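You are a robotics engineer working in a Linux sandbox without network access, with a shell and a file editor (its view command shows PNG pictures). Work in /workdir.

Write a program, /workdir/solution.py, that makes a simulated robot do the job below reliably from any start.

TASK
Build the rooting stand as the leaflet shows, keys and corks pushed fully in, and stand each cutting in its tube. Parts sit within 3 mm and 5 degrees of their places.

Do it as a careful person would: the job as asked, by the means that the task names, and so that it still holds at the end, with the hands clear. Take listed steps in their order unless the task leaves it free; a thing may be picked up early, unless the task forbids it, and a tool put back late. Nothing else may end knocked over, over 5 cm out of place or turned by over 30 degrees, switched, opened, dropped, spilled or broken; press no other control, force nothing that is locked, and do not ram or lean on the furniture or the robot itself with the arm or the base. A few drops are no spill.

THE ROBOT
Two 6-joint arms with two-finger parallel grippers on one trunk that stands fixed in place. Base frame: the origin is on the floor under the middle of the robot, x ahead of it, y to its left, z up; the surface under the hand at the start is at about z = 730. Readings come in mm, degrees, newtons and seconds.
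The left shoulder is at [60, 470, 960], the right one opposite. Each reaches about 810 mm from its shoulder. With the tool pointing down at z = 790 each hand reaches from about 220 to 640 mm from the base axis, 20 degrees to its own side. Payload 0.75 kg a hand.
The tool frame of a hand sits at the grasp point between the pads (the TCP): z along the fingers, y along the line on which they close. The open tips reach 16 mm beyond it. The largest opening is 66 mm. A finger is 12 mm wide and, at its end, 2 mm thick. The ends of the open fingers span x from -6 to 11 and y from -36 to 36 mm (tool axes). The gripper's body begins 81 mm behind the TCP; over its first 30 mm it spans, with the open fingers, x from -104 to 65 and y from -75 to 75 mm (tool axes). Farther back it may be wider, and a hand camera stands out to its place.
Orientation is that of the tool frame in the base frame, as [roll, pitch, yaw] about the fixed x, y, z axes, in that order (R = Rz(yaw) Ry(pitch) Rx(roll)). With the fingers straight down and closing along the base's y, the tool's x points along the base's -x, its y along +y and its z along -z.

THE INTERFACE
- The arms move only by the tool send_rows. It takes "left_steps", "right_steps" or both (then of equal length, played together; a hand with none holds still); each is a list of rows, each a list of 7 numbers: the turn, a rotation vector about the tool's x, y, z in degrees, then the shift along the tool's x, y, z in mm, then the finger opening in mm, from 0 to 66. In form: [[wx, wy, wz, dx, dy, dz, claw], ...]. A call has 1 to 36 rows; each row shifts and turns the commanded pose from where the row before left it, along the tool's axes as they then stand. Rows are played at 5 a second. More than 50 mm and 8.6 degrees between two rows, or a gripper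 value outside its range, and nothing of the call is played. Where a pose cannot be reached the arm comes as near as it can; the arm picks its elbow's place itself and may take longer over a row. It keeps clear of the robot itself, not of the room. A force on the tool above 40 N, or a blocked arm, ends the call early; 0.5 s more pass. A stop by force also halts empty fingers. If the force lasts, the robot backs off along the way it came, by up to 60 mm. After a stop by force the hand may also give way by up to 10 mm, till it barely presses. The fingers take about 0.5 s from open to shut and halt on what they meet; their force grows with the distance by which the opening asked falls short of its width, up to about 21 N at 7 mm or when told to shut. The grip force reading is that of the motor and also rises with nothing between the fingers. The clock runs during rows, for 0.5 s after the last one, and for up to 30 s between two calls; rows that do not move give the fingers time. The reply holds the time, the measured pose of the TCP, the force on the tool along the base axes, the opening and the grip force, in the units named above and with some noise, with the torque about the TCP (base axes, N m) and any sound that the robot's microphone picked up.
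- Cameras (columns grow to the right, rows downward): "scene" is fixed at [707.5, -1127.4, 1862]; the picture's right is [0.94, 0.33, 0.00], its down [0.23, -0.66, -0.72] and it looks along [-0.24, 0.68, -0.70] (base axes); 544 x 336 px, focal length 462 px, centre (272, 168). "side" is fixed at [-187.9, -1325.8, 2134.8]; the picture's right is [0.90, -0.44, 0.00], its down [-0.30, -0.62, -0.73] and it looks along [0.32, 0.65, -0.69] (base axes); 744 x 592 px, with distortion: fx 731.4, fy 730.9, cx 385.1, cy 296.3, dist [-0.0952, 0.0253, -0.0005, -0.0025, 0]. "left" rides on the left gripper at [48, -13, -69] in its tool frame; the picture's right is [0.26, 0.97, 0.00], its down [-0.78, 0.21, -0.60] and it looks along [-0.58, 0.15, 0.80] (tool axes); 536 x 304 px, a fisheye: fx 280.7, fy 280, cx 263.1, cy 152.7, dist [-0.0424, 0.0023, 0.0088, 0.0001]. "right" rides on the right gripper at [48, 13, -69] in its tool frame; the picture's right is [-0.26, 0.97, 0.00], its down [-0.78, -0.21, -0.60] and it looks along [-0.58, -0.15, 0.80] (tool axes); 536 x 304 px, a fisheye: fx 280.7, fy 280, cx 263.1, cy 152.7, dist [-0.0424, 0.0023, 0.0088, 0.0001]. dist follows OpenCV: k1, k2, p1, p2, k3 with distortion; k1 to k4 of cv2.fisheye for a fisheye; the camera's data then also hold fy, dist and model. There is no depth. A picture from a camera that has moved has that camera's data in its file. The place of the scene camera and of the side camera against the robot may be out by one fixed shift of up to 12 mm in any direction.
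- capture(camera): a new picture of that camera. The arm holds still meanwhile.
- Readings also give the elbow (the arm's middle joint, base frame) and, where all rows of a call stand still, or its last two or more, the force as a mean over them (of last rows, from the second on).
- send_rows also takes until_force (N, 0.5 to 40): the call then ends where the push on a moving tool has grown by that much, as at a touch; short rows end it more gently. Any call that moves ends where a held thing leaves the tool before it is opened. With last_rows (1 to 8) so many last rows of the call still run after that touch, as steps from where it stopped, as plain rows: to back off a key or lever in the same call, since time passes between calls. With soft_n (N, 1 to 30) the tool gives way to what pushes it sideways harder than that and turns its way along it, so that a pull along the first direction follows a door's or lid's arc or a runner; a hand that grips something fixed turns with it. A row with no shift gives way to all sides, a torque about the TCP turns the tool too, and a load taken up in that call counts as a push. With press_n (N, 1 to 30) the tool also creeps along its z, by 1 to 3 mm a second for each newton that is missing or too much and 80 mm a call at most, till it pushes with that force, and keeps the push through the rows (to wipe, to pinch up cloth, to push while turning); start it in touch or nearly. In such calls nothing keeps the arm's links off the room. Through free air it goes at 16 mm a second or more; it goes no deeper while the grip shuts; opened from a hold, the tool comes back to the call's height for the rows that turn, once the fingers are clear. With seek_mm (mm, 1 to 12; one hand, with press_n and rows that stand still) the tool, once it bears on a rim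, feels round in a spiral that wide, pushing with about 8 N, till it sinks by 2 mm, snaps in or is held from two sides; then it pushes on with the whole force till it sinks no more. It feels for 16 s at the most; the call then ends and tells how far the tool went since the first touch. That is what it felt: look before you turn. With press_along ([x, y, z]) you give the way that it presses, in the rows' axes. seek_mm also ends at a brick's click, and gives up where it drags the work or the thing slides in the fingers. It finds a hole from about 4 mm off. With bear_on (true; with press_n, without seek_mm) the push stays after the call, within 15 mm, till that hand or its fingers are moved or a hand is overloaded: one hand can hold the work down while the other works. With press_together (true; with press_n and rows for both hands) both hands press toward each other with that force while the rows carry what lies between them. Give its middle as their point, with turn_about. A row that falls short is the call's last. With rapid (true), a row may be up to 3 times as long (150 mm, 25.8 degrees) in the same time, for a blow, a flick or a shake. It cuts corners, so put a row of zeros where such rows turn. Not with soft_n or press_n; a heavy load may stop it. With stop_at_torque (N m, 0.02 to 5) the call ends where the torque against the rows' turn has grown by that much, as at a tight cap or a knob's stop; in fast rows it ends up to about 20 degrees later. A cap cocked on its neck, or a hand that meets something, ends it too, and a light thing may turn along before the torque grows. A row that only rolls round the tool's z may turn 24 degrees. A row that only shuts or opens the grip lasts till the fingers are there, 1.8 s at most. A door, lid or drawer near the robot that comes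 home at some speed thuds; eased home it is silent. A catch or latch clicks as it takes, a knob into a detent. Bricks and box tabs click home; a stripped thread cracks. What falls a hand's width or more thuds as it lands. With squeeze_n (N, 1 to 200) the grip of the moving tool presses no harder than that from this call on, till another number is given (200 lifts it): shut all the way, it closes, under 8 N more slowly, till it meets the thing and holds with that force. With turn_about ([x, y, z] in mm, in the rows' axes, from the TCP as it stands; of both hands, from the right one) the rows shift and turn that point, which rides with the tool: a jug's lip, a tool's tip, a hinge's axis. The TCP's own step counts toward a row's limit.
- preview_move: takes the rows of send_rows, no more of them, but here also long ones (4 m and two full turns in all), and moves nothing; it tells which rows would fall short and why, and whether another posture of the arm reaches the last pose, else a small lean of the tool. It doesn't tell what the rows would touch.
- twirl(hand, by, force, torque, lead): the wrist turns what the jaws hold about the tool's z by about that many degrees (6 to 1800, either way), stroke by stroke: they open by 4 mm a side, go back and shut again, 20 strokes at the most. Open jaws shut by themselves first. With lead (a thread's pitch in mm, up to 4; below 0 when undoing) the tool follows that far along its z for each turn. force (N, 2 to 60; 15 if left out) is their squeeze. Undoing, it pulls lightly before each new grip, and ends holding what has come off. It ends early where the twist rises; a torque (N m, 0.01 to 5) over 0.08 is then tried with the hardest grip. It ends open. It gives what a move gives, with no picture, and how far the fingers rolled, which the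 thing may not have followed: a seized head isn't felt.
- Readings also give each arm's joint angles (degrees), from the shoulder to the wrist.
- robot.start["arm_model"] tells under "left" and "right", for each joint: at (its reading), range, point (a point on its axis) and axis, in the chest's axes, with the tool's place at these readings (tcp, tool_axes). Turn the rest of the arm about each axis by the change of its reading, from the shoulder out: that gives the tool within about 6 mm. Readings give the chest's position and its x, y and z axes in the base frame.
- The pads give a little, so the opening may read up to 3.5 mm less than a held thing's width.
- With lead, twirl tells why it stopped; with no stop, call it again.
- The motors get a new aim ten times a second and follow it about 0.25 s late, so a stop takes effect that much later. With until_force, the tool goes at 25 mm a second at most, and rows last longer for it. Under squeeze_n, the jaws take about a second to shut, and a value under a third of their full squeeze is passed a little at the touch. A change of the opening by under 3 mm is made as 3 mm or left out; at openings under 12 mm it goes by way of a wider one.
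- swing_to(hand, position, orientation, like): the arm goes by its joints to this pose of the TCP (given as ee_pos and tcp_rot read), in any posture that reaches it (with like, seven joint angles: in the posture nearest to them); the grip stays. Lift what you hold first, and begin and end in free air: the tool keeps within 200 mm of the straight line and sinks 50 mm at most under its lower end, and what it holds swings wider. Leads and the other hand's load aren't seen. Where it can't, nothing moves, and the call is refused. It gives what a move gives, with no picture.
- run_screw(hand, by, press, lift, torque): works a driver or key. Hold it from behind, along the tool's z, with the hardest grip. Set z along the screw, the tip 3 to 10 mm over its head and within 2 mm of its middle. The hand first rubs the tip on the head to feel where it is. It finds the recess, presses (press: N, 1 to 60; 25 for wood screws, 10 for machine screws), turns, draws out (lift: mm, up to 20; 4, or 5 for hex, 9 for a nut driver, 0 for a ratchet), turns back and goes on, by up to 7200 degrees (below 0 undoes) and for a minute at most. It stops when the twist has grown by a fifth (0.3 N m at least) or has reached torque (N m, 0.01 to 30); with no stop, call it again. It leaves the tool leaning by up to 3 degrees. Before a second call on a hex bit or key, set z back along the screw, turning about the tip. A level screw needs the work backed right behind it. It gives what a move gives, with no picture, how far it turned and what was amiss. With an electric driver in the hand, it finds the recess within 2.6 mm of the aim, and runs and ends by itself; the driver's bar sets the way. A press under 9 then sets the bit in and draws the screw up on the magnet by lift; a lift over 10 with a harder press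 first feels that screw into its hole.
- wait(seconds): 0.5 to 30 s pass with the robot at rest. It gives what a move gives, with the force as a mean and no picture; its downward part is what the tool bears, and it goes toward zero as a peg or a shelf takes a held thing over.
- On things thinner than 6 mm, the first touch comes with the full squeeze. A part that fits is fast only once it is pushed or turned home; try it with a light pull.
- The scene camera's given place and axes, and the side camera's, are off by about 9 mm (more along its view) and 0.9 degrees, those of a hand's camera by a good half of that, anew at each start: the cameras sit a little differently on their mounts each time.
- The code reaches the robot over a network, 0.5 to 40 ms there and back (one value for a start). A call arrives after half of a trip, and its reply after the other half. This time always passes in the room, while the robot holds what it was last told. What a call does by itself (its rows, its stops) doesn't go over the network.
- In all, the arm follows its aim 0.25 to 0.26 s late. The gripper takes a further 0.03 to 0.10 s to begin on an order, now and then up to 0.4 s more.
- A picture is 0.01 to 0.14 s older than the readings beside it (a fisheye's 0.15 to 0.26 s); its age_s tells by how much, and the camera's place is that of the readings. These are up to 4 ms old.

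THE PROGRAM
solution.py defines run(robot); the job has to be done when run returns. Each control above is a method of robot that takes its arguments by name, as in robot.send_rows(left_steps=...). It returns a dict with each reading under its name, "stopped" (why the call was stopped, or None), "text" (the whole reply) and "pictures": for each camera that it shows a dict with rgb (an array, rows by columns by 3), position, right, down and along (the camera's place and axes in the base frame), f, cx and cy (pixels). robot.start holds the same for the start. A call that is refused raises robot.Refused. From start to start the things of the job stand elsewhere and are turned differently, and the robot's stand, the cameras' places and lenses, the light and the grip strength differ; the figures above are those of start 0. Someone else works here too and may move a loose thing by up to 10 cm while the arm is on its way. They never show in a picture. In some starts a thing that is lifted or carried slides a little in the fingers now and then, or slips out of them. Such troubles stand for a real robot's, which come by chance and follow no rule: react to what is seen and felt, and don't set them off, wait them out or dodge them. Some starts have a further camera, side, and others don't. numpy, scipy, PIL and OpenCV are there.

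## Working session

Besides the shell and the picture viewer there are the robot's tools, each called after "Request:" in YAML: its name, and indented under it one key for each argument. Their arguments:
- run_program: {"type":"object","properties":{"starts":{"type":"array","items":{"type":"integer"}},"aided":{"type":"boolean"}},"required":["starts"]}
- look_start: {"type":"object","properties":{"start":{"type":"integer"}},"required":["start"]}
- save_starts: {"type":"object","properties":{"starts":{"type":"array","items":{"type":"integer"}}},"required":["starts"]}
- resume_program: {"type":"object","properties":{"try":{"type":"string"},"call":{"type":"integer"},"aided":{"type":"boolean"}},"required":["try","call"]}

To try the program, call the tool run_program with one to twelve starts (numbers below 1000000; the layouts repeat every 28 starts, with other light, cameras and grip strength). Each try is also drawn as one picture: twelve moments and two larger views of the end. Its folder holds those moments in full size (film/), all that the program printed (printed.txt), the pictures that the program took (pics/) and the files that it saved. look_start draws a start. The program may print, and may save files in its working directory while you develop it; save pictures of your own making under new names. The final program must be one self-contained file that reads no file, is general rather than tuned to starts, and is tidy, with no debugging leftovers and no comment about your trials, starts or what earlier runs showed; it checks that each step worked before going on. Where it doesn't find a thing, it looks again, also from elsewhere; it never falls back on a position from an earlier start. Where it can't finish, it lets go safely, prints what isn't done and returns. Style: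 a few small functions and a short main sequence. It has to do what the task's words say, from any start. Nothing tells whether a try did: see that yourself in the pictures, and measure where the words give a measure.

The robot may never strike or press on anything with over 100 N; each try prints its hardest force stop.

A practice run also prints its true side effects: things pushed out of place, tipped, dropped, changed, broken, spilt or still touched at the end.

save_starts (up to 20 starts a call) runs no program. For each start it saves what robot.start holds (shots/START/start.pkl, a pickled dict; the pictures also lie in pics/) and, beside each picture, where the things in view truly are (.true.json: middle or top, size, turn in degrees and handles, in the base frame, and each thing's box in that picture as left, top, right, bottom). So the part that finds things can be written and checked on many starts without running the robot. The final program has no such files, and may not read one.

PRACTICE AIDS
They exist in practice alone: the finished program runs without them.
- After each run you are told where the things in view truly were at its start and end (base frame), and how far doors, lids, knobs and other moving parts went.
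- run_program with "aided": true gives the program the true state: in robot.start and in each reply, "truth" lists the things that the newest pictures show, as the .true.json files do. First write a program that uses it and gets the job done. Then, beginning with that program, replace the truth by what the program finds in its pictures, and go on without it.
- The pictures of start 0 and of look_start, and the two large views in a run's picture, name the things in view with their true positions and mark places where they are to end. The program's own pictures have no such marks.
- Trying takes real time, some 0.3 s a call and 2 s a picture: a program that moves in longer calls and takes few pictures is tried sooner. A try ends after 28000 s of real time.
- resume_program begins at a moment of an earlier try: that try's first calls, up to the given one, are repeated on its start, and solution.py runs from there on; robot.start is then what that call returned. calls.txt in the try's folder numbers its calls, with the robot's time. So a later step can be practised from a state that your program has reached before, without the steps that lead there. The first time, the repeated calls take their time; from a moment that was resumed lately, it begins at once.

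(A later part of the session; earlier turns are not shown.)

```bash
cd /workdir; cat src/g_job.py
```

```text
# ---------------------------------------------------------------- the job

SURVEY = np.radians([
    [15, 5, 95, 15, 45, -150], [20, 25, 70, -15, 80, -135], [30, 35, 45, 0, 95, -135], [55, 10, 95, -30, 55, -150],
    [45, 15, 80, -30, 70, -60], [25, 15, 80, 15, 75, 15], [10, -15, 115, 15, 95, 15], [60, 40, 40, 0, 115, 30],
    [40, 5, 95, 0, 65, 60], [60, 40, 50, -15, 55, 135], [40, 45, 35, 15, 85, 105], [5, 15, 90, 30, 50, 135]])
PARK = np.radians([-20, -15, 100, 0, 85, 0])
MIRROR = {"left": np.array([-1, 1, 1, -1, 1, -1]), "right": 1}

# A part's place in the base's frame and the way back out of it. Along that way, the part comes free at depth,
# is safely guided from guided on, and may be let go at loose.
Step = namedtuple("Step", "kind place way depth guided loose")
ENDS = [turn(z=a) for a in (0, np.pi)]
STEPS = [*(Step(UPRIGHT, shift(x, 0, 6.6), UP, 13.4, 0, 0) for x in MORTISES[::-1]),
         Step(WIDE_RAIL, shift(z=42.8), UP, 64.6, 0, 0), Step(NARROW_RAIL, shift(z=75.8), UP, 31.6, 0, 0),
         *(Step(KEY, end @ shift(-95.2, 0, 87.1), -end[:3, 0], 28.1, 19, 13) for end in ENDS),
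         *(Step(TUBE, shift(x, 0, 6), UP, 79.8, 67, 2) for x in SOCKETS[::-1]),
         *(Step(CORK, shift(x, 0, 96), UP, 10, 3, 1.5) for x in SOCKETS[::-1]),
         *(Step(kind, shift(x, 0, 8.5) @ turn(z=60 * DEG), UP, 108.5, 92, 15) for kind, x in zip(CUTTINGS, SOCKETS[::-1]))]
# The keys sit loosely and may creep out, so they are gone over again after the corks and at the end.
STEPS = STEPS[:12] + STEPS[4:6] + STEPS[12:] + STEPS[4:6]


class Failed(Exception):
    """Something has not worked; the step can be begun again."""


class Job:
    """The two arms and all that is known about the things on the table."""

    def __init__(self, robot):
        self.arms = [Arm(robot, side) for side in SHOULDERS]
        self.arms[0].partner, self.arms[1].partner = self.arms[::-1]
        self.parts = [PLATFORM]

    def others(self, part):
        return [p for p in self.parts if p is not part]

    def with_fitted(self, part):
        return [part, *(p for p in self.parts if p.holder is part)]

    def loose(self, *kinds):
        return [p for p in self.parts if p.kind in kinds and not p.holder]

    def held(self):
        return [p for p in self.parts if p.holder in self.arms]

    def feel_hold(self):
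        """Makes sure that nothing has left the fingers; what has is taken to lie below them."""
        for part in self.held():
            if part.holder.width < part.width / 2:
                part.put(resting(part.kind, part.pose[None], part.middle)[0])
                raise Failed(f"the {part.kind.name} has slipped out of the fingers")

    def travel(self, arm, joints):
        """Takes an arm to these joint angles, if there is a clear way."""
        path = route(arm, joints, self.parts)
        arrived = path is not None and arm.follow(path)
        self.feel_hold()
        if path is not None and not arrived:
            raise Failed("the arm was stopped on its way")
        return arrived

    def park(self, arm):
        """Takes an arm out of the way, if need be after the other one or after raising the hand."""
        def home(which):
            joints = PARK * MIRROR[which.side]
            return abs(which.joints - joints).max() < 5 * DEG or self.travel(which, joints)

        if not (home(arm) or home(arm.partner) and home(arm) or arm.line(shift(z=60) @ arm.pose) and home(arm)):
            raise Failed("the arm has no clear way back")

    def go(self, arm, target):
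        self.park(arm.partner)
        if joint_room(arm.side, target) < -3 or not self.travel(arm, joints_for(arm.side, target)):
            raise Failed("the arm has no clear way")

    def look_from(self, arm, postures):
        return [arm.look() for joints in postures if self.travel(arm, joints)]

    def look_at(self, place, distance):
        arm = self.arms[int(place[1] < 70)]
        self.park(arm.partner)
        arm.grip(66)
        return self.look_from(arm, viewpoints(arm, place, distance, 3, self.parts))

    def watch(self, arm, place, count):
        """Pictures of a place by the other hand, from so many new sides, and then by this one."""
        watcher = arm.partner
        watcher.grip(66)
        views = self.look_from(watcher, viewpoints(watcher, place, 220, count, self.parts, .5))
        return [*(views or [watcher.look()]), arm.look()]

    def look_around(self, variation=0):
        views = []
        for arm in self.arms:
            self.park(arm.partner)
            arm.grip(66)
            views += self.look_from(arm, SURVEY * MIRROR[arm.side] + RANDOM.uniform(-1, 1, SURVEY.shape) * variation * DEG)
        return views

    def survey(self):
        """Looks over the table with both hands, and finds everything on it."""
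        views = self.look_around()
        parts = calibrate(self.arms, views)
        self.base, left, right = parts[0], parts[3].middle[1], parts[4].middle[1]
        self.edge, self.lane, self.lane_width = table_edge(views), (left + right) / 2, left - right - 220
        parts += search(UPRIGHT, views, parts[:3], (300, 700, left - 130, left), 2)
        for kind, area in ((LEAFLET, (620, 850, -300, 200)), (TRAY, (300, 700, -650, -300))):
            parts += search(kind, views, parts, area, sure=False)
        parts += [Part(GAP, shift(self.edge, 0, TABLE)), Part(CLUTTER, parts[3].pose)]
        for kind, count in (*((kind, 1) for kind in CUTTINGS), (KEY, 2), (CORK, 3), (TUBE, 3)):
            across = (left - 260, left + 115) if kind is KEY else (right - 160, left - 100)
            parts += search(kind, views, parts, (self.edge, 780, *across), count)
        self.parts += parts

    def locate(self, part):
        """Looks closely at a loose part, and farther around if it has been moved; gives the close views."""
        kind, others, close = part.kind, self.others(part), 130 + part.kind.size / 2
        for distance, reach in ((close, 35), (340, 140), (close, 35)):
            x, y, _ = part.middle
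            views = self.look_at(part.middle, distance)
            masks = {v: v.unexplained([] if kind in CUTTINGS else others, kind.glass) for v in views}
            found = [refit(kind, part.pose, masks, others), *search(kind, views, others, (x - reach, x + reach, y - reach, y + reach))]
            best = max(found, key=lambda p: p.match + p.likeness)
            if best.seen:
                part.put(best.pose)
                if distance == close:
                    return views
        if part is not self.base:
            self.parts.remove(part)
        raise Failed(f"the {kind.name} isn't to be seen")

    def way_off(self, arm, tool):
        """The shift that draws the open fingers off from this pose with the most room."""
        ends = retreats(tool)
        room = np.minimum(hand_room(arm.side, ends, np.full(2, arm.opening), self.parts), (4, 3.9))
        return (ends[room.argmax()] - tool)[:3, 3]

    def leave(self, arm, opening):
        arm.grip(opening)
        arm.line(shift(*self.way_off(arm, arm.pose)) @ arm.pose)

    def take(self, part, move, views):
        """Pinches a part, with two looks at it on the way in."""
        if not move.comfort:
            raise Failed(f"the {part.kind.name} can't be reached")
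        arm = move.arm
        arm.grip(move.opening)
        back = self.way_off(arm, move.start @ move.grasp)
        self.go(arm, shift(*back) @ move.start @ move.grasp)
        part.put(move.start, mm=2, degrees=part.kind.tilts(move.start) * 3 + .3)
        for share, tolerance, tries in ((.5, 3, 2), (0, 1.5, 4)):
            views = [*views, arm.look()]
            adjust(views, [part], [part.slack, *(v.hand_slack for v in views[:-1])], self.parts)
            part.match = adjust(views[-1:], [part], [part.slack], self.parts, (1,))
            if part.match < .4:
                raise Failed(f"the {part.kind.name} has been moved")
            arm.settle(shift(*back * share) @ part.pose @ move.grasp, tolerance, tries)
        arm.grip(0)
        if abs(arm.width + 1 - move.width) > 3:
            self.leave(arm, move.opening)
            raise Failed(f"the {part.kind.name} isn't between the fingers")
        part.put(arm.pose @ inv(move.grasp), arm)
        part.width, part.origin = arm.width, part.pose

    def release(self, part, opening, holder=None):
        arm = part.holder
        part.put(part.pose, holder, .5, .5)
        self.leave(arm, opening)

    def track_anchor(self, anchor, views):
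        """Finds the stand or a mat as it lies to the hand in the last of these views."""
        for view in views[:-1]:
            view.hand_slack.keep(1.5, .2)
        track(self.with_fitted(level(anchor, 0)), views, self.parts, anchor.pose, (8, 8, 3), (2.5, 2.5, 1), (.3, .3, 1.5), .62)
        for view in views:
            view.hand_slack.keep(0, 0)

    def sight(self, part, anchor, count):
        """Finds the held part and what it goes into; the free hand looks from so many new sides."""
        self.feel_hold()
        arm = part.holder
        views = self.watch(arm, part.pose[:3, 3], count)
        self.track_anchor(anchor, views)
        track([part], views, self.parts, arm.pose @ PAD @ turn(x=np.pi / 2), (7, 7, 10), (2, 2, 1), (1.5, 1.5, 4), .7)
        return views

    def insert(self, part, anchor, step):
        """Brings the held part before its place and eases it in; where it catches, looks and tries again."""
        arm, over = part.holder, UP * (1 - step.way[2])

        def tool(out, aside=(0, 0, 0)):
            return anchor.pose @ shift(*step.way * out + aside) @ step.place @ inv(part.pose) @ arm.pose

        def left():
            return (inv(anchor.pose) @ part.pose - step.place)[:3, 3] @ step.way

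        def back_off(out):
            arm.line(shift(*anchor.pose[:3, :3] @ step.way * (out - left())) @ arm.pose)

        def ease(until):
            wiggles = 0
            while left() > until + .5 and wiggles < 2:
                before = left()
                goal = max(before - (4 if before > step.depth - 12 else 6), until - 1.5)
                arm.line(tool(goal), touching=True)
                if before - left() < .3 * (before - goal):
                    if left() < until + 2:
                        break
                    across = np.cross(step.way, (0, 1, 0))
                    ring = [tool(left() - 2, np.cos(a) * across * 1.2 + (0, 2.2 * np.sin(a), 0)) for a in np.arange(1, 11) * np.pi / 4]
                    arm.follow(joints_for(arm.side, np.array([*ring, tool(left() - 2)])), touching=True)
                    wiggles = wiggles + 1 if before - left() < 2 else 0

        self.go(arm, tool(step.depth + 12, 4 * over))
        self.sight(part, anchor, 2)
        for attempt in range(7):
            if step.guided and left() < step.depth + 5:
                back_off(step.depth + 5)
            elif left() > step.depth + 6:
                arm.line(tool(step.depth + 5, 3 * over))
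            arm.settle(tool(min(left() + 3, step.depth + 3)), 1, 4)
            ease(step.guided)
            self.sight(part, anchor, attempt % 2 * 2)
            if left() < step.guided + 4:
                return ease(step.loose if step.guided else left())
        back_off(step.depth + 12)
        raise Failed(f"the {part.kind.name} won't go in")

    def lift(self, part):
        """Lifts the held part until it is clear."""
        heights = np.arange(45, 130, 20)
        room = part_room(part.kind, np.array([shift(z=z) @ part.pose for z in heights]), self.others(part))
        part.holder.line(shift(z=heights[np.argmax(room > 2)]) @ part.holder.pose)
        self.feel_hold()

    def set_down(self, part, place):
        """Lowers the held part to a place on the table, on a mat or in a rack."""
        mat = min(self.loose(LEFT_MAT, RIGHT_MAT), key=lambda p: norm(p.middle - place[:3, 3]))
        racked = part_room(part.kind, shift(6, 6, 6) @ place[None], [mat])[0] < 0
        self.insert(part, mat, Step(part.kind, inv(mat.pose) @ place, UP, 34 if racked else 3, 0, 0))

    def work_at(self, poses, opening):
        """Takes the arm that finds it easiest to a little before the easiest of these poses; gives both."""
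        poses = poses.reshape(-1, 4, 4)
        ease = np.array([comfort(arm.side, poses, np.full(len(poses), opening), [], self.parts) for arm in self.arms])
        if not ease.any():
            raise Failed("there is no room for the hand")
        i, j = np.unravel_index(ease.argmax(), ease.shape)
        arm, on_base = self.arms[i], inv(self.base.pose) @ poses[j]
        arm.grip(opening)
        self.go(arm, poses[j] @ shift(z=-25))
        self.track_anchor(self.base, [arm.look()])
        return arm, self.base.pose @ on_base

    def squeeze_key(self, step, out):
        """Pinches the key's head and the upright together, above the key's shank."""
        pinch = self.base.pose @ step.place @ shift(-8 - max(out - 15, 0), 0, 11.5) @ turn(z=np.pi / 2)
        leans = np.array([shift(z=5 * abs(np.sin(a))) @ turn(y=np.pi + a) for a in np.radians(range(-60, 61, 20))])
        arm, target = self.work_at(pinch @ leans[:, None] @ circle(2) @ shift(-4.5, 0, -13), min(2 * out + 40, 66))
        arm.settle(target @ shift(z=-10), 2)
        arm.settle(target, 1.2, 3)
        for _ in range(2):
            arm.grip(0)
            arm.grip(arm.width + 12)
        self.leave(arm, arm.opening)
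        return arm

    def press_cork(self, step, out):
        """Presses the cork down with the fingertips on its rim."""
        leans = spin(1, np.pi + np.radians([0, -12, 12, -24, 24]))
        top = self.base.pose @ step.place @ shift(z=23 + max(out, 0))
        arm, target = self.work_at(top @ circle(24)[:, None] @ leans @ shift(-4.5, 0, -13), 17)
        arm.settle(shift(z=2) @ target, 1.2)
        arm.line(shift(z=-4) @ target, touching=True)
        arm.send([arm.aim] * 10, press_n=27, press_along=(-UP @ arm.pose[:3, :3]).tolist())
        arm.line(shift(z=10) @ target)
        arm.line(arm.pose @ shift(z=-25))
        return arm

    def check(self, part, step, arm):
        """How far a part has yet to go into its place. Where it seems not to be there, it is looked at again."""
        expected = inv(self.base.pose) @ part.pose
        for beside in (arm, None):
            part.put(self.base.pose @ expected, self.base)
            views = self.watch(beside, part.middle, 1) if beside else self.look_at(part.middle, 190)
            self.track_anchor(self.base, views)
            frame = self.base.pose @ step.place @ turn(x=np.pi / 2)
            track([part], views, self.parts, frame, 1 + 9 * abs(step.way[[0, 2, 1]]), 2, 2, .68)
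            part.put(part.pose, self.base, .5, .5)
            off = apply(inv(self.base.pose), part.middle) - apply(step.place, part.kind.middle)
            aside = norm(np.cross(off, step.way))
            if part.match > .5 and off @ step.way < step.loose + 6 and aside < (12 if part.kind in CUTTINGS else 4):
                return off @ step.way
        part.put(part.pose)
        raise Failed(f"the {part.kind.name} isn't in its place")

    def seat(self, part, step, arm):
        """Makes sure that a part is in its place, and pushes a key or a cork fully in."""
        push = {KEY: self.squeeze_key, CORK: self.press_cork}.get(part.kind)
        for pushes in range(5):
            out = self.check(part, step, arm)
            if not push or out < .9 + .4 * pushes and (pushes or part.kind is KEY):
                return
            arm = push(step, out)
            part.put(self.base.pose @ step.place, self.base)
        raise Failed(f"the {part.kind.name} won't go fully in")

    def aside(self, part, putting, keep_free=()):
        """The best move that takes a part to where it is out of the way and easier to take on to its place."""
        others = self.others(part)
        return stopover(self.arms, part, putting, free_spots(part.kind, [*others, *keep_free], self.edge), others)

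    def set_aside(self, part, move, views):
        self.take(part, move, views)
        self.lift(part)
        self.set_down(part, move.end)
        self.release(part, move.opening)

    def putting(self, step, base):
        """How comfortably each grasp lets a part go in the stand. A key is best watched from behind."""
        way = base[:3, :3] @ step.way * (step.depth + 12 - step.loose)
        place = base @ shift(*step.way * step.loose) @ step.place
        putting = reachings(self.arms, step.kind, place, self.parts, (way, way + 10 * UP))
        if step.kind is KEY:
            for values, _ in putting.values():
                values[[grasp.tool[0, 0] > -.5 for grasp in grasps(KEY)]] /= 2
        return putting

    def base_way(self):
        """Poses that lead the base, turning midway between the mats, to where both arms can work on it."""
        start = self.base.pose
        place = shift(max(345, self.edge + 100), np.clip(20, self.lane - 32, self.lane + 32), TABLE) @ turn(z=30 * DEG)
        stations = np.r_[[start], glide(start, min(place @ BASE.symmetries, key=lambda M: norm(rotvec(inv(start) @ M))), 30)]
        leeway = np.maximum(self.lane_width / 2 - apply(stations, BASE.solid.corners)[..., 1].max(1) + stations[:, 1, 3], 0)
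        beyond = stations[:, 1, 3] - np.clip(stations[:, 1, 3], self.lane - leeway, self.lane + leeway)
        stations[:, 1, 3] -= beyond - np.linspace(beyond[0], beyond[-1], 31)
        return stations

    def move_base(self):
        """Draws the base to where it is built on, after clearing its way."""
        base, swept = self.base, [Part(BASE, M) for M in self.base_way()[::3]]
        for part in self.loose(KEY, TUBE, CORK):
            outline = apply(part.pose, np.concatenate(part.kind.solid.frames))
            if BASE.solid.distance(apply(inv(self.base_way()), outline)).min() < 10:
                views, step = self.locate(part), next(s for s in STEPS if s.kind is part.kind)
                self.set_aside(part, self.aside(part, self.putting(step, swept[-1].pose), swept), views)
        views = self.locate(base)
        move = drag(self.arms, self.base_way()[::6], self.others(base))
        self.take(base, move, views)
        way = self.base_way()
        move.arm.follow(joints_for(move.arm.side, shift(z=2) @ way[1:] @ move.grasp))
        move.arm.line(way[-1] @ move.grasp)
        self.release(base, move.opening)
        self.locate(base)
        if base.pose[0, 0] < 0:
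            base.put(base.pose @ turn(z=np.pi))
        if norm(base.middle - apply(way[-1], BASE.middle)) > 20 or base.pose[1, 0] < .3:
            raise Failed("the base hasn't come along")

    def fetch(self, step):
        """Picks up a part for this step, by way of other places if it lies awkwardly; gives it and the move."""
        kind, putting = step.kind, self.putting(step, self.base.pose)

        def direct(part):
            return best_move(grasps(kind), reachings(self.arms, kind, part.pose, self.others(part)), putting)

        if not self.loose(kind):
            self.parts += search(kind, self.look_around(5), self.parts, (self.edge, 780, -500, 480))
        if not self.loose(kind):
            raise Failed(f"no {kind.name} is to be found")
        part = max(self.loose(kind), key=lambda p: direct(p).comfort)
        for haste in np.array([1, 3, 9, 27, 1000]) * (10 if kind in CUTTINGS else 1):
            views, move = self.locate(part), direct(part)
            if move.comfort * haste > .1 or move.comfort * haste > (aside := self.aside(part, putting)).comfort:
                self.take(part, move, views)
                self.lift(part)
                return part, move
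            self.set_aside(part, aside, views)
        raise Failed(f"the {kind.name} can't be taken so that it goes in")

    def fit(self, step):
        """Brings a part to its place in the stand, unless one is there, and sees that it sits well."""
        middle, arm = apply(self.base.pose @ step.place, step.kind.middle), None
        part = next((p for p in self.with_fitted(self.base) if p.kind is step.kind and norm(p.middle - middle) < 25), None)
        if part is None:
            part, move = self.fetch(step)
            arm, place = move.arm, shift(*-step.way * step.loose) @ inv(self.base.pose) @ move.end
            self.insert(part, self.base, step._replace(place=place))
            self.release(part, move.opening, self.base)
            if step.kind is not KEY:
                part.put(self.base.pose @ place, self.base)
        self.seat(part, step, arm)

    def put_back(self):
        """Puts whatever a hand holds down where it was taken from."""
        for part in self.held():
            with suppress(Failed):
                self.lift(part)
                self.set_down(part, part.origin)
            if part.holder:
                self.release(part, min(part.width + 12, 66))

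    def attempt(self, action, *arguments):
        """Does one step of the job, and begins it again where it fails."""
        for tries_left in range(4, -1, -1):
            try:
                return action(*arguments)
            except Failed as trouble:
                print(f"Trouble: {trouble}.")
                self.put_back()
                if not tries_left:
                    raise


def run(robot):
    job, done = Job(robot), 0
    try:
        job.attempt(job.survey)
        job.attempt(job.move_base)
        for step in STEPS:
            job.attempt(job.fit, step)
            done += 1
        print("The stand is built, and each cutting stands in its tube.")
    except (Failed, robot.Refused):
        job.put_back()
        print("Not fitted or not checked:", ", ".join(step.kind.name for step in STEPS[done:]))
    for arm in job.arms:
        with suppress(Failed):
            job.park(arm)
```

```bash
cd /workdir; cat src/c_view.py src/e_find.py
```

```text
# ---------------------------------------------------------------- pictures

# Middle and spread of log(red / green), log(blue / green) and log(green), counted from the table's.
COLOURS = {"table": ((0, 0, -.1), (.07, .1, .8)), "grey": ((.12, .21, -.5), (.07, .09, .4)),
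           "wood": ((.39, -.23, -.2), (.15, .19, .7)), "dark wood": ((.41, .03, -.65), (.2, .2, .65)),
           "ground": ((.08, .1, -.35), (.2, .25, .7)),
           "brown": ((.55, -.15, -.6), (.35, .6, 1.2)), "green": ((-.3, -.65, -.4), (.25, .4, .9)),
           "purple": ((.62, .7, -1.1), (.3, .35, 1)), "red": ((1.2, .15, -1.3), (.5, .3, 1)),
           "black": ((.15, .15, -1.9), (.3, .3, 1.2))}


class View:
    """A hand camera's picture, with the chain of poses that leads to the hand."""

    def __init__(self, picture, arm):
        self.arm, self.opening, self.blockers = arm, arm.width, arm.partner.body
        self.hand_slack = Slack(.4, .1)
        self.hand_chain = [*arm.chain, self.hand_slack]
        self.chain = [*self.hand_chain, *arm.mount]
        self.focal = np.array([picture["f"], picture["fy"]])
        self.centre = np.array([picture["cx"], picture["cy"]])
        self.lens = np.r_[picture["dist"][::-1], 1]
        self.rgb = cv2.GaussianBlur(picture["rgb"].astype(np.float32), (0, 0), .6)
        self.shades = {}
        self.update()
        self.mask_fingers()

    def update(self):
        self.pose = follow(self.chain)[0]
        self.hand = follow(self.hand_chain)[0]
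        self.eye = self.pose[:3, 3]

    def mask_fingers(self):
        """Marks the pixels that neither a finger nor the picture's border spoils."""
        self.free = np.zeros(self.rgb.shape[:2], np.uint8)
        self.free[4:-4, 4:-4] = 1
        for piece in finger_pieces(self.opening):
            pixels = self.project(apply(self.hand, piece))
            cv2.fillConvexPoly(self.free, cv2.convexHull(pixels.round().astype(np.int32)), 0)
        self.free = cv2.erode(self.free, np.ones((7, 7), np.uint8))

    def tones(self):
        red, green, blue = cv2.split(np.log(self.rgb + 6))
        return np.dstack([red - green, blue - green, green])

    def shade(self, colour):
        """How much each pixel is of this colour (0 to 255). Glass is what slightly tints the table or a mat."""
        if colour not in self.shades:
            tones = self.tones() - self.arm.table_tone
            if colour == "glass":
                cyan = cv2.GaussianBlur(.57 * tones[..., 1] - tones[..., 0], (0, 0), .7)
                plain = np.float32(abs(cyan) < .04)
                cyan -= cv2.blur(cyan * plain, (61, 61)) / (cv2.blur(plain, (61, 61)) + .05)
                share = np.clip(np.maximum(cyan, -.6 * cyan) / .04 - .25, 0, 1)
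            elif colour == "mat":
                share = .5 + self.shade("grey") / 510 - self.shade("table") / 510
            else:
                middle, spread = COLOURS[colour]
                share = 1 / (1 + (((tones - middle) / spread) ** 2).sum(2) ** 3)
            self.shades[colour] = (255 * share).astype(np.uint8)
        return self.shades[colour]

    def grain(self, blur):
        """How clearly the picture changes along one direction at each pixel, as cosine and sine of twice its angle."""
        if blur not in self.shades:
            dy, dx = np.gradient(np.log(self.rgb + 25), axis=(0, 1))
            sums = np.dstack([(dx * dx - dy * dy).sum(2), 2 * (dx * dy).sum(2), (dx * dx + dy * dy).sum(2)])
            sums = cv2.GaussianBlur(sums * self.free[..., None] / np.sqrt(sums[..., 2:] + 1e-3), (0, 0), blur)
            self.shades[blur] = sums[..., :2] / (sums[..., 2:] + .03 / blur)
        return self.shades[blur]

    def unexplained(self, parts, ground_only):
        """Marks the free pixels that none of these parts covers."""
        mask = self.free * (self.shade("ground") > 128 if ground_only else np.uint8(1))
        for part in parts:
            for frame in part.kind.solid.frames[part.kind.colour == "mat":]:
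                pixels = self.project(apply(part.pose_in(self), frame))
                cv2.fillConvexPoly(mask, cv2.convexHull(pixels.round().astype(np.int32)), 0)
        return cv2.erode(mask, np.ones((5, 5), np.uint8))

    def project(self, points):
        C = (points - self.eye) @ self.pose[:3, :3]
        r = np.hypot(C[..., 0], C[..., 1]) + 1e-9
        a = np.minimum(np.arctan2(r, C[..., 2]), 1.5)
        return C[..., :2] * (a * np.polyval(self.lens, a * a) / r)[..., None] * self.focal + self.centre

    def ray(self, pixels):
        u = (pixels - self.centre) / self.focal
        a = bent = norm(u, axis=-1, keepdims=True)
        for _ in range(5):
            a = bent / np.polyval(self.lens, a * a)
        return np.concatenate([unit(u) * np.sin(a), np.cos(a)], -1) @ self.pose[:3, :3].T

    def normals(self, points, directions):
        """Pixels of edge points, and the picture directions across the edges."""
        pixels = self.project(points)
        return pixels, unit(self.project(points + .2 * directions) - pixels)[..., ::-1] * [1, -1]

    def edge_offsets(self, pixels, across, reach, colour, faint=False):
        """How far across each expected edge the picture has one (or this colour ends), and how sure that is."""
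        s = np.linspace(-1, 1, 25) * max(3.5, 2.5 * reach)
        line = pixels[:, None] + across[:, None] * s[:, None]
        image = self.shade(colour) if colour else self.rgb
        values = sum(sample(image, line + t * across[:, None, ::-1] * [1, -1]) / 3 for t in (-1.3, 0, 1.3))
        fall = values[:, :-2] - values[:, 2:]
        slope = np.maximum(fall, 0) if colour else norm(fall, axis=2) / (s[2] - s[0])
        a, b, c = slope[:, :-2], slope[:, 1:-1], slope[:, 2:]
        at = s[2:-2] + (s[1] - s[0]) * np.clip((a - c) / np.minimum(2 * (a - 2 * b + c), -1e-9), -1, 1)
        contrast = (b / (800 if colour else values[:, 2:-2].mean(2) + 25)) ** 2
        weight = ((b > a) & (b >= c)) * contrast / (contrast + (.001 if faint else .007)) * np.exp(-.5 * (at / reach) ** 2)
        total = weight.sum(1) + 1e-9
        return (weight * at).sum(1) / total, total / (total + .15)


def sample(image, pixels):
    """The image's values at any array of pixels; zero outside."""
    flat = np.zeros((-(-pixels[..., 0].size // 1024), 1024, 2), np.float32)
    flat.reshape(-1, 2)[:pixels[..., 0].size] = pixels.reshape(-1, 2)
    values = cv2.remap(image, flat, None, cv2.INTER_LINEAR).reshape(-1, *image.shape[2:])
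    return values[:pixels[..., 0].size].reshape(*pixels.shape[:-1], *image.shape[2:])


def seen_edges(view, part, others, rim_only=False):
    """The part's edge points and directions that nothing hides in this view."""
    M = part.pose_in(view)
    P, D = (part.kind.hull if rim_only else part.kind.solid).edges(apply(inv(M), view.eye), rim_only)
    keep = sample(view.free, view.project(apply(M, P))) > 0 if part.kind.name != "finger" else P[:, 2] > -29
    for other in (*others, *view.blockers):
        if keep.any() and not other.kind.glass and not (rim_only and other is part):
            back = inv(other.pose_in(view))
            keep[keep] = ~other.kind.solid.hides(apply(back @ M, P[keep]), apply(back, view.eye))
    return P[keep], D[keep]


def adjust(views, parts, slacks, others=(), reaches=(3, 2, 2, 1.5, 1.5, 1, 1, 1), roughly=False):
    """Sets the slacks so that the parts' edges meet those in the pictures; gives how well they do (0 to 1)."""
    columns = {s: slice(6 * i, 6 * i + 6) for i, s in enumerate(slacks)}
    spread = np.concatenate([s.spread for s in slacks]) + 1e-6
    for step, reach in enumerate(reaches):
        if step % 3 == 0:
            edges = {(v, p): seen_edges(v, p, {*parts, *others}, roughly) for v in views for p in parts}
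        H, g = np.diag(spread ** -2), np.concatenate([s.expected - s.x for s in slacks]) / spread ** 2
        found = [np.zeros(3)]
        for (view, part), (P, D) in edges.items():
            if len(P) < 6:
                continue
            M, part_frames = follow(part.chain_in(view))
            P = apply(M, P)
            pixels, across = view.normals(P, D @ M[:3, :3].T)
            offset, weight = view.edge_offsets(pixels, across, reach, roughly and part.kind.colour, part.kind.glass)
            found.append(weight * np.exp(-.5 * offset ** 2))
            pull = np.stack([((view.project(P + e) - pixels) * across).sum(1) for e in np.eye(3) * .01], 1) / .01
            A = np.zeros((6, len(g)))
            for sign, frames in ((1, part_frames), (-1, follow(view.chain)[1])):
                for slack in frames.keys() & columns.keys():
                    A[:, columns[slack]] += sign * adjoint(frames[slack])
            J = np.c_[pull, np.cross(P, pull)]
            weighted = J.T * weight / (1 + reach) ** 2
            H += A.T @ (weighted @ J) @ A
            g += A.T @ (weighted @ offset)
        change = np.linalg.solve(H * spread * spread[:, None], g * spread) * spread
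        for slack in slacks:
            slack.x = slack.x + change[columns[slack]]
        for view in views:
            view.update()
    return np.concatenate(found).mean()


# ---------------------------------------------------------------- finding things

RANDOM = np.random.default_rng(0)


def likeness(kind, poses, masks):
    """For each pose, how much more of the kind's colour lies inside its outline than around it."""
    hull, sums = kind.hull, np.zeros((3, 2, len(poses)))
    fraction = np.arange(len(hull.P)) * .618 % 1
    for view, mask in masks.items():
        a, b = hull.facing(apply(inv(poses), [view.eye])[:, 0])
        rim = np.flatnonzero(a * b < 0)
        which, edge = np.divmod(rim, len(hull.P))
        outward = unit(abs(b.flat[rim])[:, None] * hull.N1[edge] + abs(a.flat[rim])[:, None] * hull.N2[edge])
        P, t = hull.P[edge], fraction[edge, None]
        points = np.array([P + (hull.piece_middle[edge] - P) * (.05 + .7 * t * t), P + outward * (1 + 9 * t * t)])
        pixels = view.project(np.einsum("nij,knj->kni", poses[which, :3, :3], points) + poses[which, :3, 3])
        seen = sample(mask, pixels) * min(1, 250 / norm(poses[:, :3, 3].mean(0) - view.eye))
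        for i, values in enumerate((seen * sample(view.shade(kind.colour), pixels) / 255, seen, 0 * seen + 1)):
            sums[i] += [np.bincount(which, v, len(poses)) for v in values]
    inside, around = sums[0] / (sums[1] + .08 * sums[2] + 1)
    return inside - around


def resting(kind, turns, middles):
    """Poses with these turns and middles, lifted or lowered to lie on the table or a little above it."""
    poses = turns.copy()
    poses[:, :3, 3] = middles - apply(turns, [kind.middle])[:, 0]
    foot = apply(poses, kind.solid.corners)[..., 2].min(1)
    poses[:, 2, 3] += np.clip(foot, *np.add(TABLE, kind.perch)) - foot
    return poses


def blobs(kind, views, masks, area, count):
    """The places where all views show a patch of the kind's colour."""
    x, y = np.meshgrid(np.arange(*area[:2], 4.), np.arange(*area[2:], 4.))
    width = np.median(kind.extent) / 4
    heights = resting(kind, kind.rests, np.zeros(3))[:, 2] @ [*kind.middle, 1]
    found = []
    for z in np.unique((heights // 6) * 6 + 3 + np.ptp(kind.perch) // 2):
        pixels = [v.project(np.dstack([x, y, z + 0 * x])) for v in views]
        seen = np.array([sample(m, p) for m, p in zip(masks.values(), pixels)], float)
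        share = sum(sample(v.shade(kind.colour), p) * s for v, p, s in zip(views, pixels, seen))
        share /= seen.sum(0) + .08 * len(views)
        patch = cv2.GaussianBlur(share, (0, 0), width / 4) - cv2.GaussianBlur(share, (0, 0), width)
        peaks = patch >= cv2.dilate(patch, np.ones((7, 7)))
        found += zip(patch[peaks], x[peaks], y[peaks], itertools.repeat(z))
    places = []
    for _, *place in sorted(found, reverse=True):
        if len(places) < count and all(norm(np.subtract(place, p)) > 25 for p in places):
            places.append(np.array(place))
    return places


def scatter(kind, poses, step, count):
    """The poses, each with random neighbours that are off by about this share of the kind's size."""
    poses = poses.repeat(count, 0)
    steps = RANDOM.normal(size=(len(poses), 6)) * step * (np.arange(len(poses)) % count > 0)[:, None]
    turns = np.tile(np.eye(4), (len(poses), 1, 1))
    turns[:, :3, :3] = Rotation.from_rotvec(steps[:, 3:] * kind.tilts(poses) * 1.5).as_matrix() @ poses[:, :3, :3]
    middles = kind.middle + steps[:, None, :3] * (kind.extent + kind.size / 5)
    return resting(kind, turns, apply(poses, middles)[:, 0])


def climb(kind, turns, place, masks, steps):
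    """The likeliest pose near these turns and this place, by ever smaller random steps, with its likeness."""
    poses = scatter(kind, resting(kind, turns, place), 1.5 * steps[0], 1 + int(1200 * steps[0]) // len(turns))
    for step in steps:
        best = np.argsort(-likeness(kind, poses, masks))[:2 + int(step * 50)]
        poses = scatter(kind, poses[best], step, 12)
    scores = likeness(kind, poses, masks)
    return scores.max(), poses[scores.argmax()]


def best_views(views, place, count=8):
    """The nearest views that show this place."""
    around = place + box(-20, 20, -20, 20, -5, 15)
    return sorted(views, key=lambda v: norm(v.eye - place) / (sample(v.free, v.project(around)).mean() + .01))[:count]


def search(kind, views, known, area, count=1, sure=True):
    """Parts of this kind in the area that no known part accounts for, the likeliest first."""
    masks = {v: v.unexplained([] if kind in CUTTINGS else known, kind.glass) for v in views}
    guesses = []
    for place in blobs(kind, views, masks, area, 3 * count + 3):
        near = {v: masks[v] for v in best_views(views, place)}
        turns = (kind.headings[:, None] @ kind.rests).reshape(-1, 4, 4)
        guesses.append((*climb(kind, turns, place, near, (.1, .08, .06, .04)), near))
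    found = []
    for score, M, near in sorted(guesses, key=lambda g: -g[0]):
        middle = apply(M, kind.middle)
        if len(found) < count and score > .1 and not any(p.covers(middle) for p in found):
            tries = [polish(kind, headings @ rest, middle, near, known)
                     for rest in kind.rests for headings in np.array_split(kind.headings, 2)]
            part = max(tries, key=lambda p: p.match + p.likeness)
            if (part.seen or not sure) and not any(p.covers(part.middle) for p in found):
                found.append(part)
    return found


def polish(kind, turns, middle, masks, known):
    """The part that fits best near this place, first by its colour and then by its edges."""
    return refit(kind, climb(kind, turns, middle, masks, np.geomspace(.08, .015, 7))[1], masks, known)


def refit(kind, M, masks, known):
    """The part whose edges fit best near this pose."""
    part = Part(kind, M)
    part.put(M, mm=4, degrees=kind.tilts(M) * 8 + (2 if kind in CUTTINGS else .05))
    part.match = adjust(list(masks), [part], [part.slack], known, np.geomspace(3, 1, 9))
    part.likeness = likeness(kind, part.pose[None], masks)[0]
    return part


def alignment(view, points, directions, poses, blur):
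    """For each pose, how well these edges run along those of the picture."""
    pixels, across = view.normals(apply(poses, points), directions @ poses[:, :3, :3].swapaxes(1, 2))
    x, y = np.moveaxis(across, -1, 0)
    seen = sample(view.free, pixels)
    along = (sample(view.grain(blur), pixels) * np.dstack([x * x - y * y, 2 * x * y])).sum(2)
    return (along * seen).sum(1) / (seen.sum(1) + .3 * len(points))


def slips(group, views, frame, spread, others):
    """Some moves in the plane of the frame's x and y after which these parts' edges lie well in the pictures."""
    outlines = {}
    for view in views:
        edges = [(inv(frame) @ part.pose, *seen_edges(view, part, others)) for part in group]
        P = np.concatenate([apply(M, P) for M, P, _ in edges])
        D = np.concatenate([D @ M[:3, :3].T for M, _, D in edges])
        if len(P) > 10:
            outlines[view] = P[::1 + len(P) // 150], D[::1 + len(P) // 150]
    for share in (.3, .6, 1, 1) if outlines else ():
        best = np.zeros((1, 3))
        for step, blur, count in ((share, 5, 700), (.25, 3, 30), (.12, 3, 30), (.06, 1.5, 30)):
            best = (best[:8, None] + RANDOM.normal(size=(count, 3)) * step).reshape(-1, 3)
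            moves = spin(2, best[:, 2] * spread[2] * DEG)
            moves[:, :2, 3] = best[:, :2] * spread[:2]
            scores = np.mean([alignment(v, *outline, frame @ moves, blur) for v, outline in outlines.items()], 0)
            order = np.argsort(.008 * (best ** 2).sum(1) - scores)
            best = best[order]
        yield frame @ moves[order[0]] @ inv(frame), .01 + .008 * (best[0] ** 2).sum()


def track(group, views, others, frame, spread, mm, degrees, enough):
    """Fits the group's first part anew, with what it carries. Unless it matches well enough, it may have slipped."""
    part, before, fits = group[0], group[0].pose, []
    slacks = [*(p.slack for p in group[1:]), *(v.hand_slack for v in views[:-1])]

    def restore(M, values):
        part.put(M, part.holder)
        for slack, x in zip(slacks, values):
            slack.x = x
        for view in views:
            view.update()

    values = [s.x for s in slacks]
    for move, doubt in itertools.chain([(np.eye(4), 0)], slips(group, views, frame, spread, others)):
        part.put(move @ before, part.holder, mm, degrees, move @ frame)
        match = adjust(views, group, [part.slack, *slacks], others, np.geomspace(4, 1, 9))
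        fits.append((match - doubt, part.pose, [s.x for s in slacks]))
        restore(before, values)
        if match > enough:
            break
    part.match, *best = max(fits, key=lambda fit: fit[0])
    restore(*best)


def learn_colours(arm, views):
    """Finds the table's tone in the arm's camera: the commonest of the greenest pixels."""
    tones = np.concatenate([v.tones()[v.free > 0][::20] for v in views])
    greenness = -tones[:, :2].sum(1)
    arm.table_tone = np.median(tones[abs(greenness - np.percentile(greenness, 90)) < .06], 0)


def fit_fingers(arm, views):
    """Finds where the camera sits on the hand from the fingers in its pictures."""
    fingers = [Part(Kind("finger", "black", Solid([tip])), arm.pose, arm) for tip in finger_pieces(views[0].opening)[:2]]
    adjust(views, fingers, arm.mount[1:], reaches=np.geomspace(25, 3, 12), roughly=True)
    adjust(views, fingers, arm.mount[1:], reaches=np.geomspace(3, 1, 6))
    arm.mount[1].keep(.3, .4)
    for view in views:
        view.mask_fingers()


def level(part, height, mm=6, degrees=3):
    """Takes the part as standing level at this height over the table."""
    M = part.pose
    flat = pose((0, 0, np.arctan2(M[1, 0], M[0, 0])), (*M[:2, 3], TABLE + height))
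    part.put(flat, mm=(mm, mm, .2), degrees=(.02, .02, degrees))
    return part


def table_edge(views):
    """The x at which the table begins."""
    x, y = np.meshgrid(np.arange(180., 360), np.arange(-400., 450, 10))
    pixels = [v.project(np.dstack([x, y, TABLE + 0 * x])) for v in views]
    votes = sum(sample(v.free, p) * (sample(np.maximum(v.shade("table"), v.shade("grey")), p) - 128.) for v, p in zip(views, pixels))
    return np.percentile(x[0, np.cumsum(votes, 1).argmin(1)], 30)


def calibrate(arms, views):
    """Finds the joints' offsets and the cameras' places from the large flat things, and gives those things."""
    for arm in arms:
        own = [v for v in views if v.arm is arm]
        learn_colours(arm, own)
        fit_fingers(arm, own)
    slacks = [s for arm in arms for s in (*arm.offsets, arm.mount[1])]
    parts = [level(search(BASE, views, [], (280, 680, -160, 260), sure=False)[0], 0, 15, 6)]
    adjust(views, parts, slacks + [parts[0].slack], reaches=np.geomspace(20, 3, 15), roughly=True)
    adjust(views, parts, slacks + [parts[0].slack], reaches=np.geomspace(4, 1.5, 9))
    y = parts[0].middle[1]
    for kind, height, area in ((WIDE_RAIL, 8, (300, 680, y + 60, 560)), (NARROW_RAIL, 8, (300, 680, y + 60, 560)),
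                               (LEFT_MAT, 0, (300, 680, y + 60, 560)), (RIGHT_MAT, 0, (300, 680, -440, y - 60))):
        parts.append(level(search(kind, views, parts, area, sure=False)[0], height))
    slacks += [p.slack for p in parts]
    adjust(views, parts, slacks, reaches=np.geomspace(10, 3, 6), roughly=True)
    adjust(views, parts, slacks, reaches=np.geomspace(4, 1.5, 9))
    adjust(views, parts, slacks + [v.hand_slack for v in views], reaches=(1.5, 1, 1, 1, 1, 1))
    return parts
```

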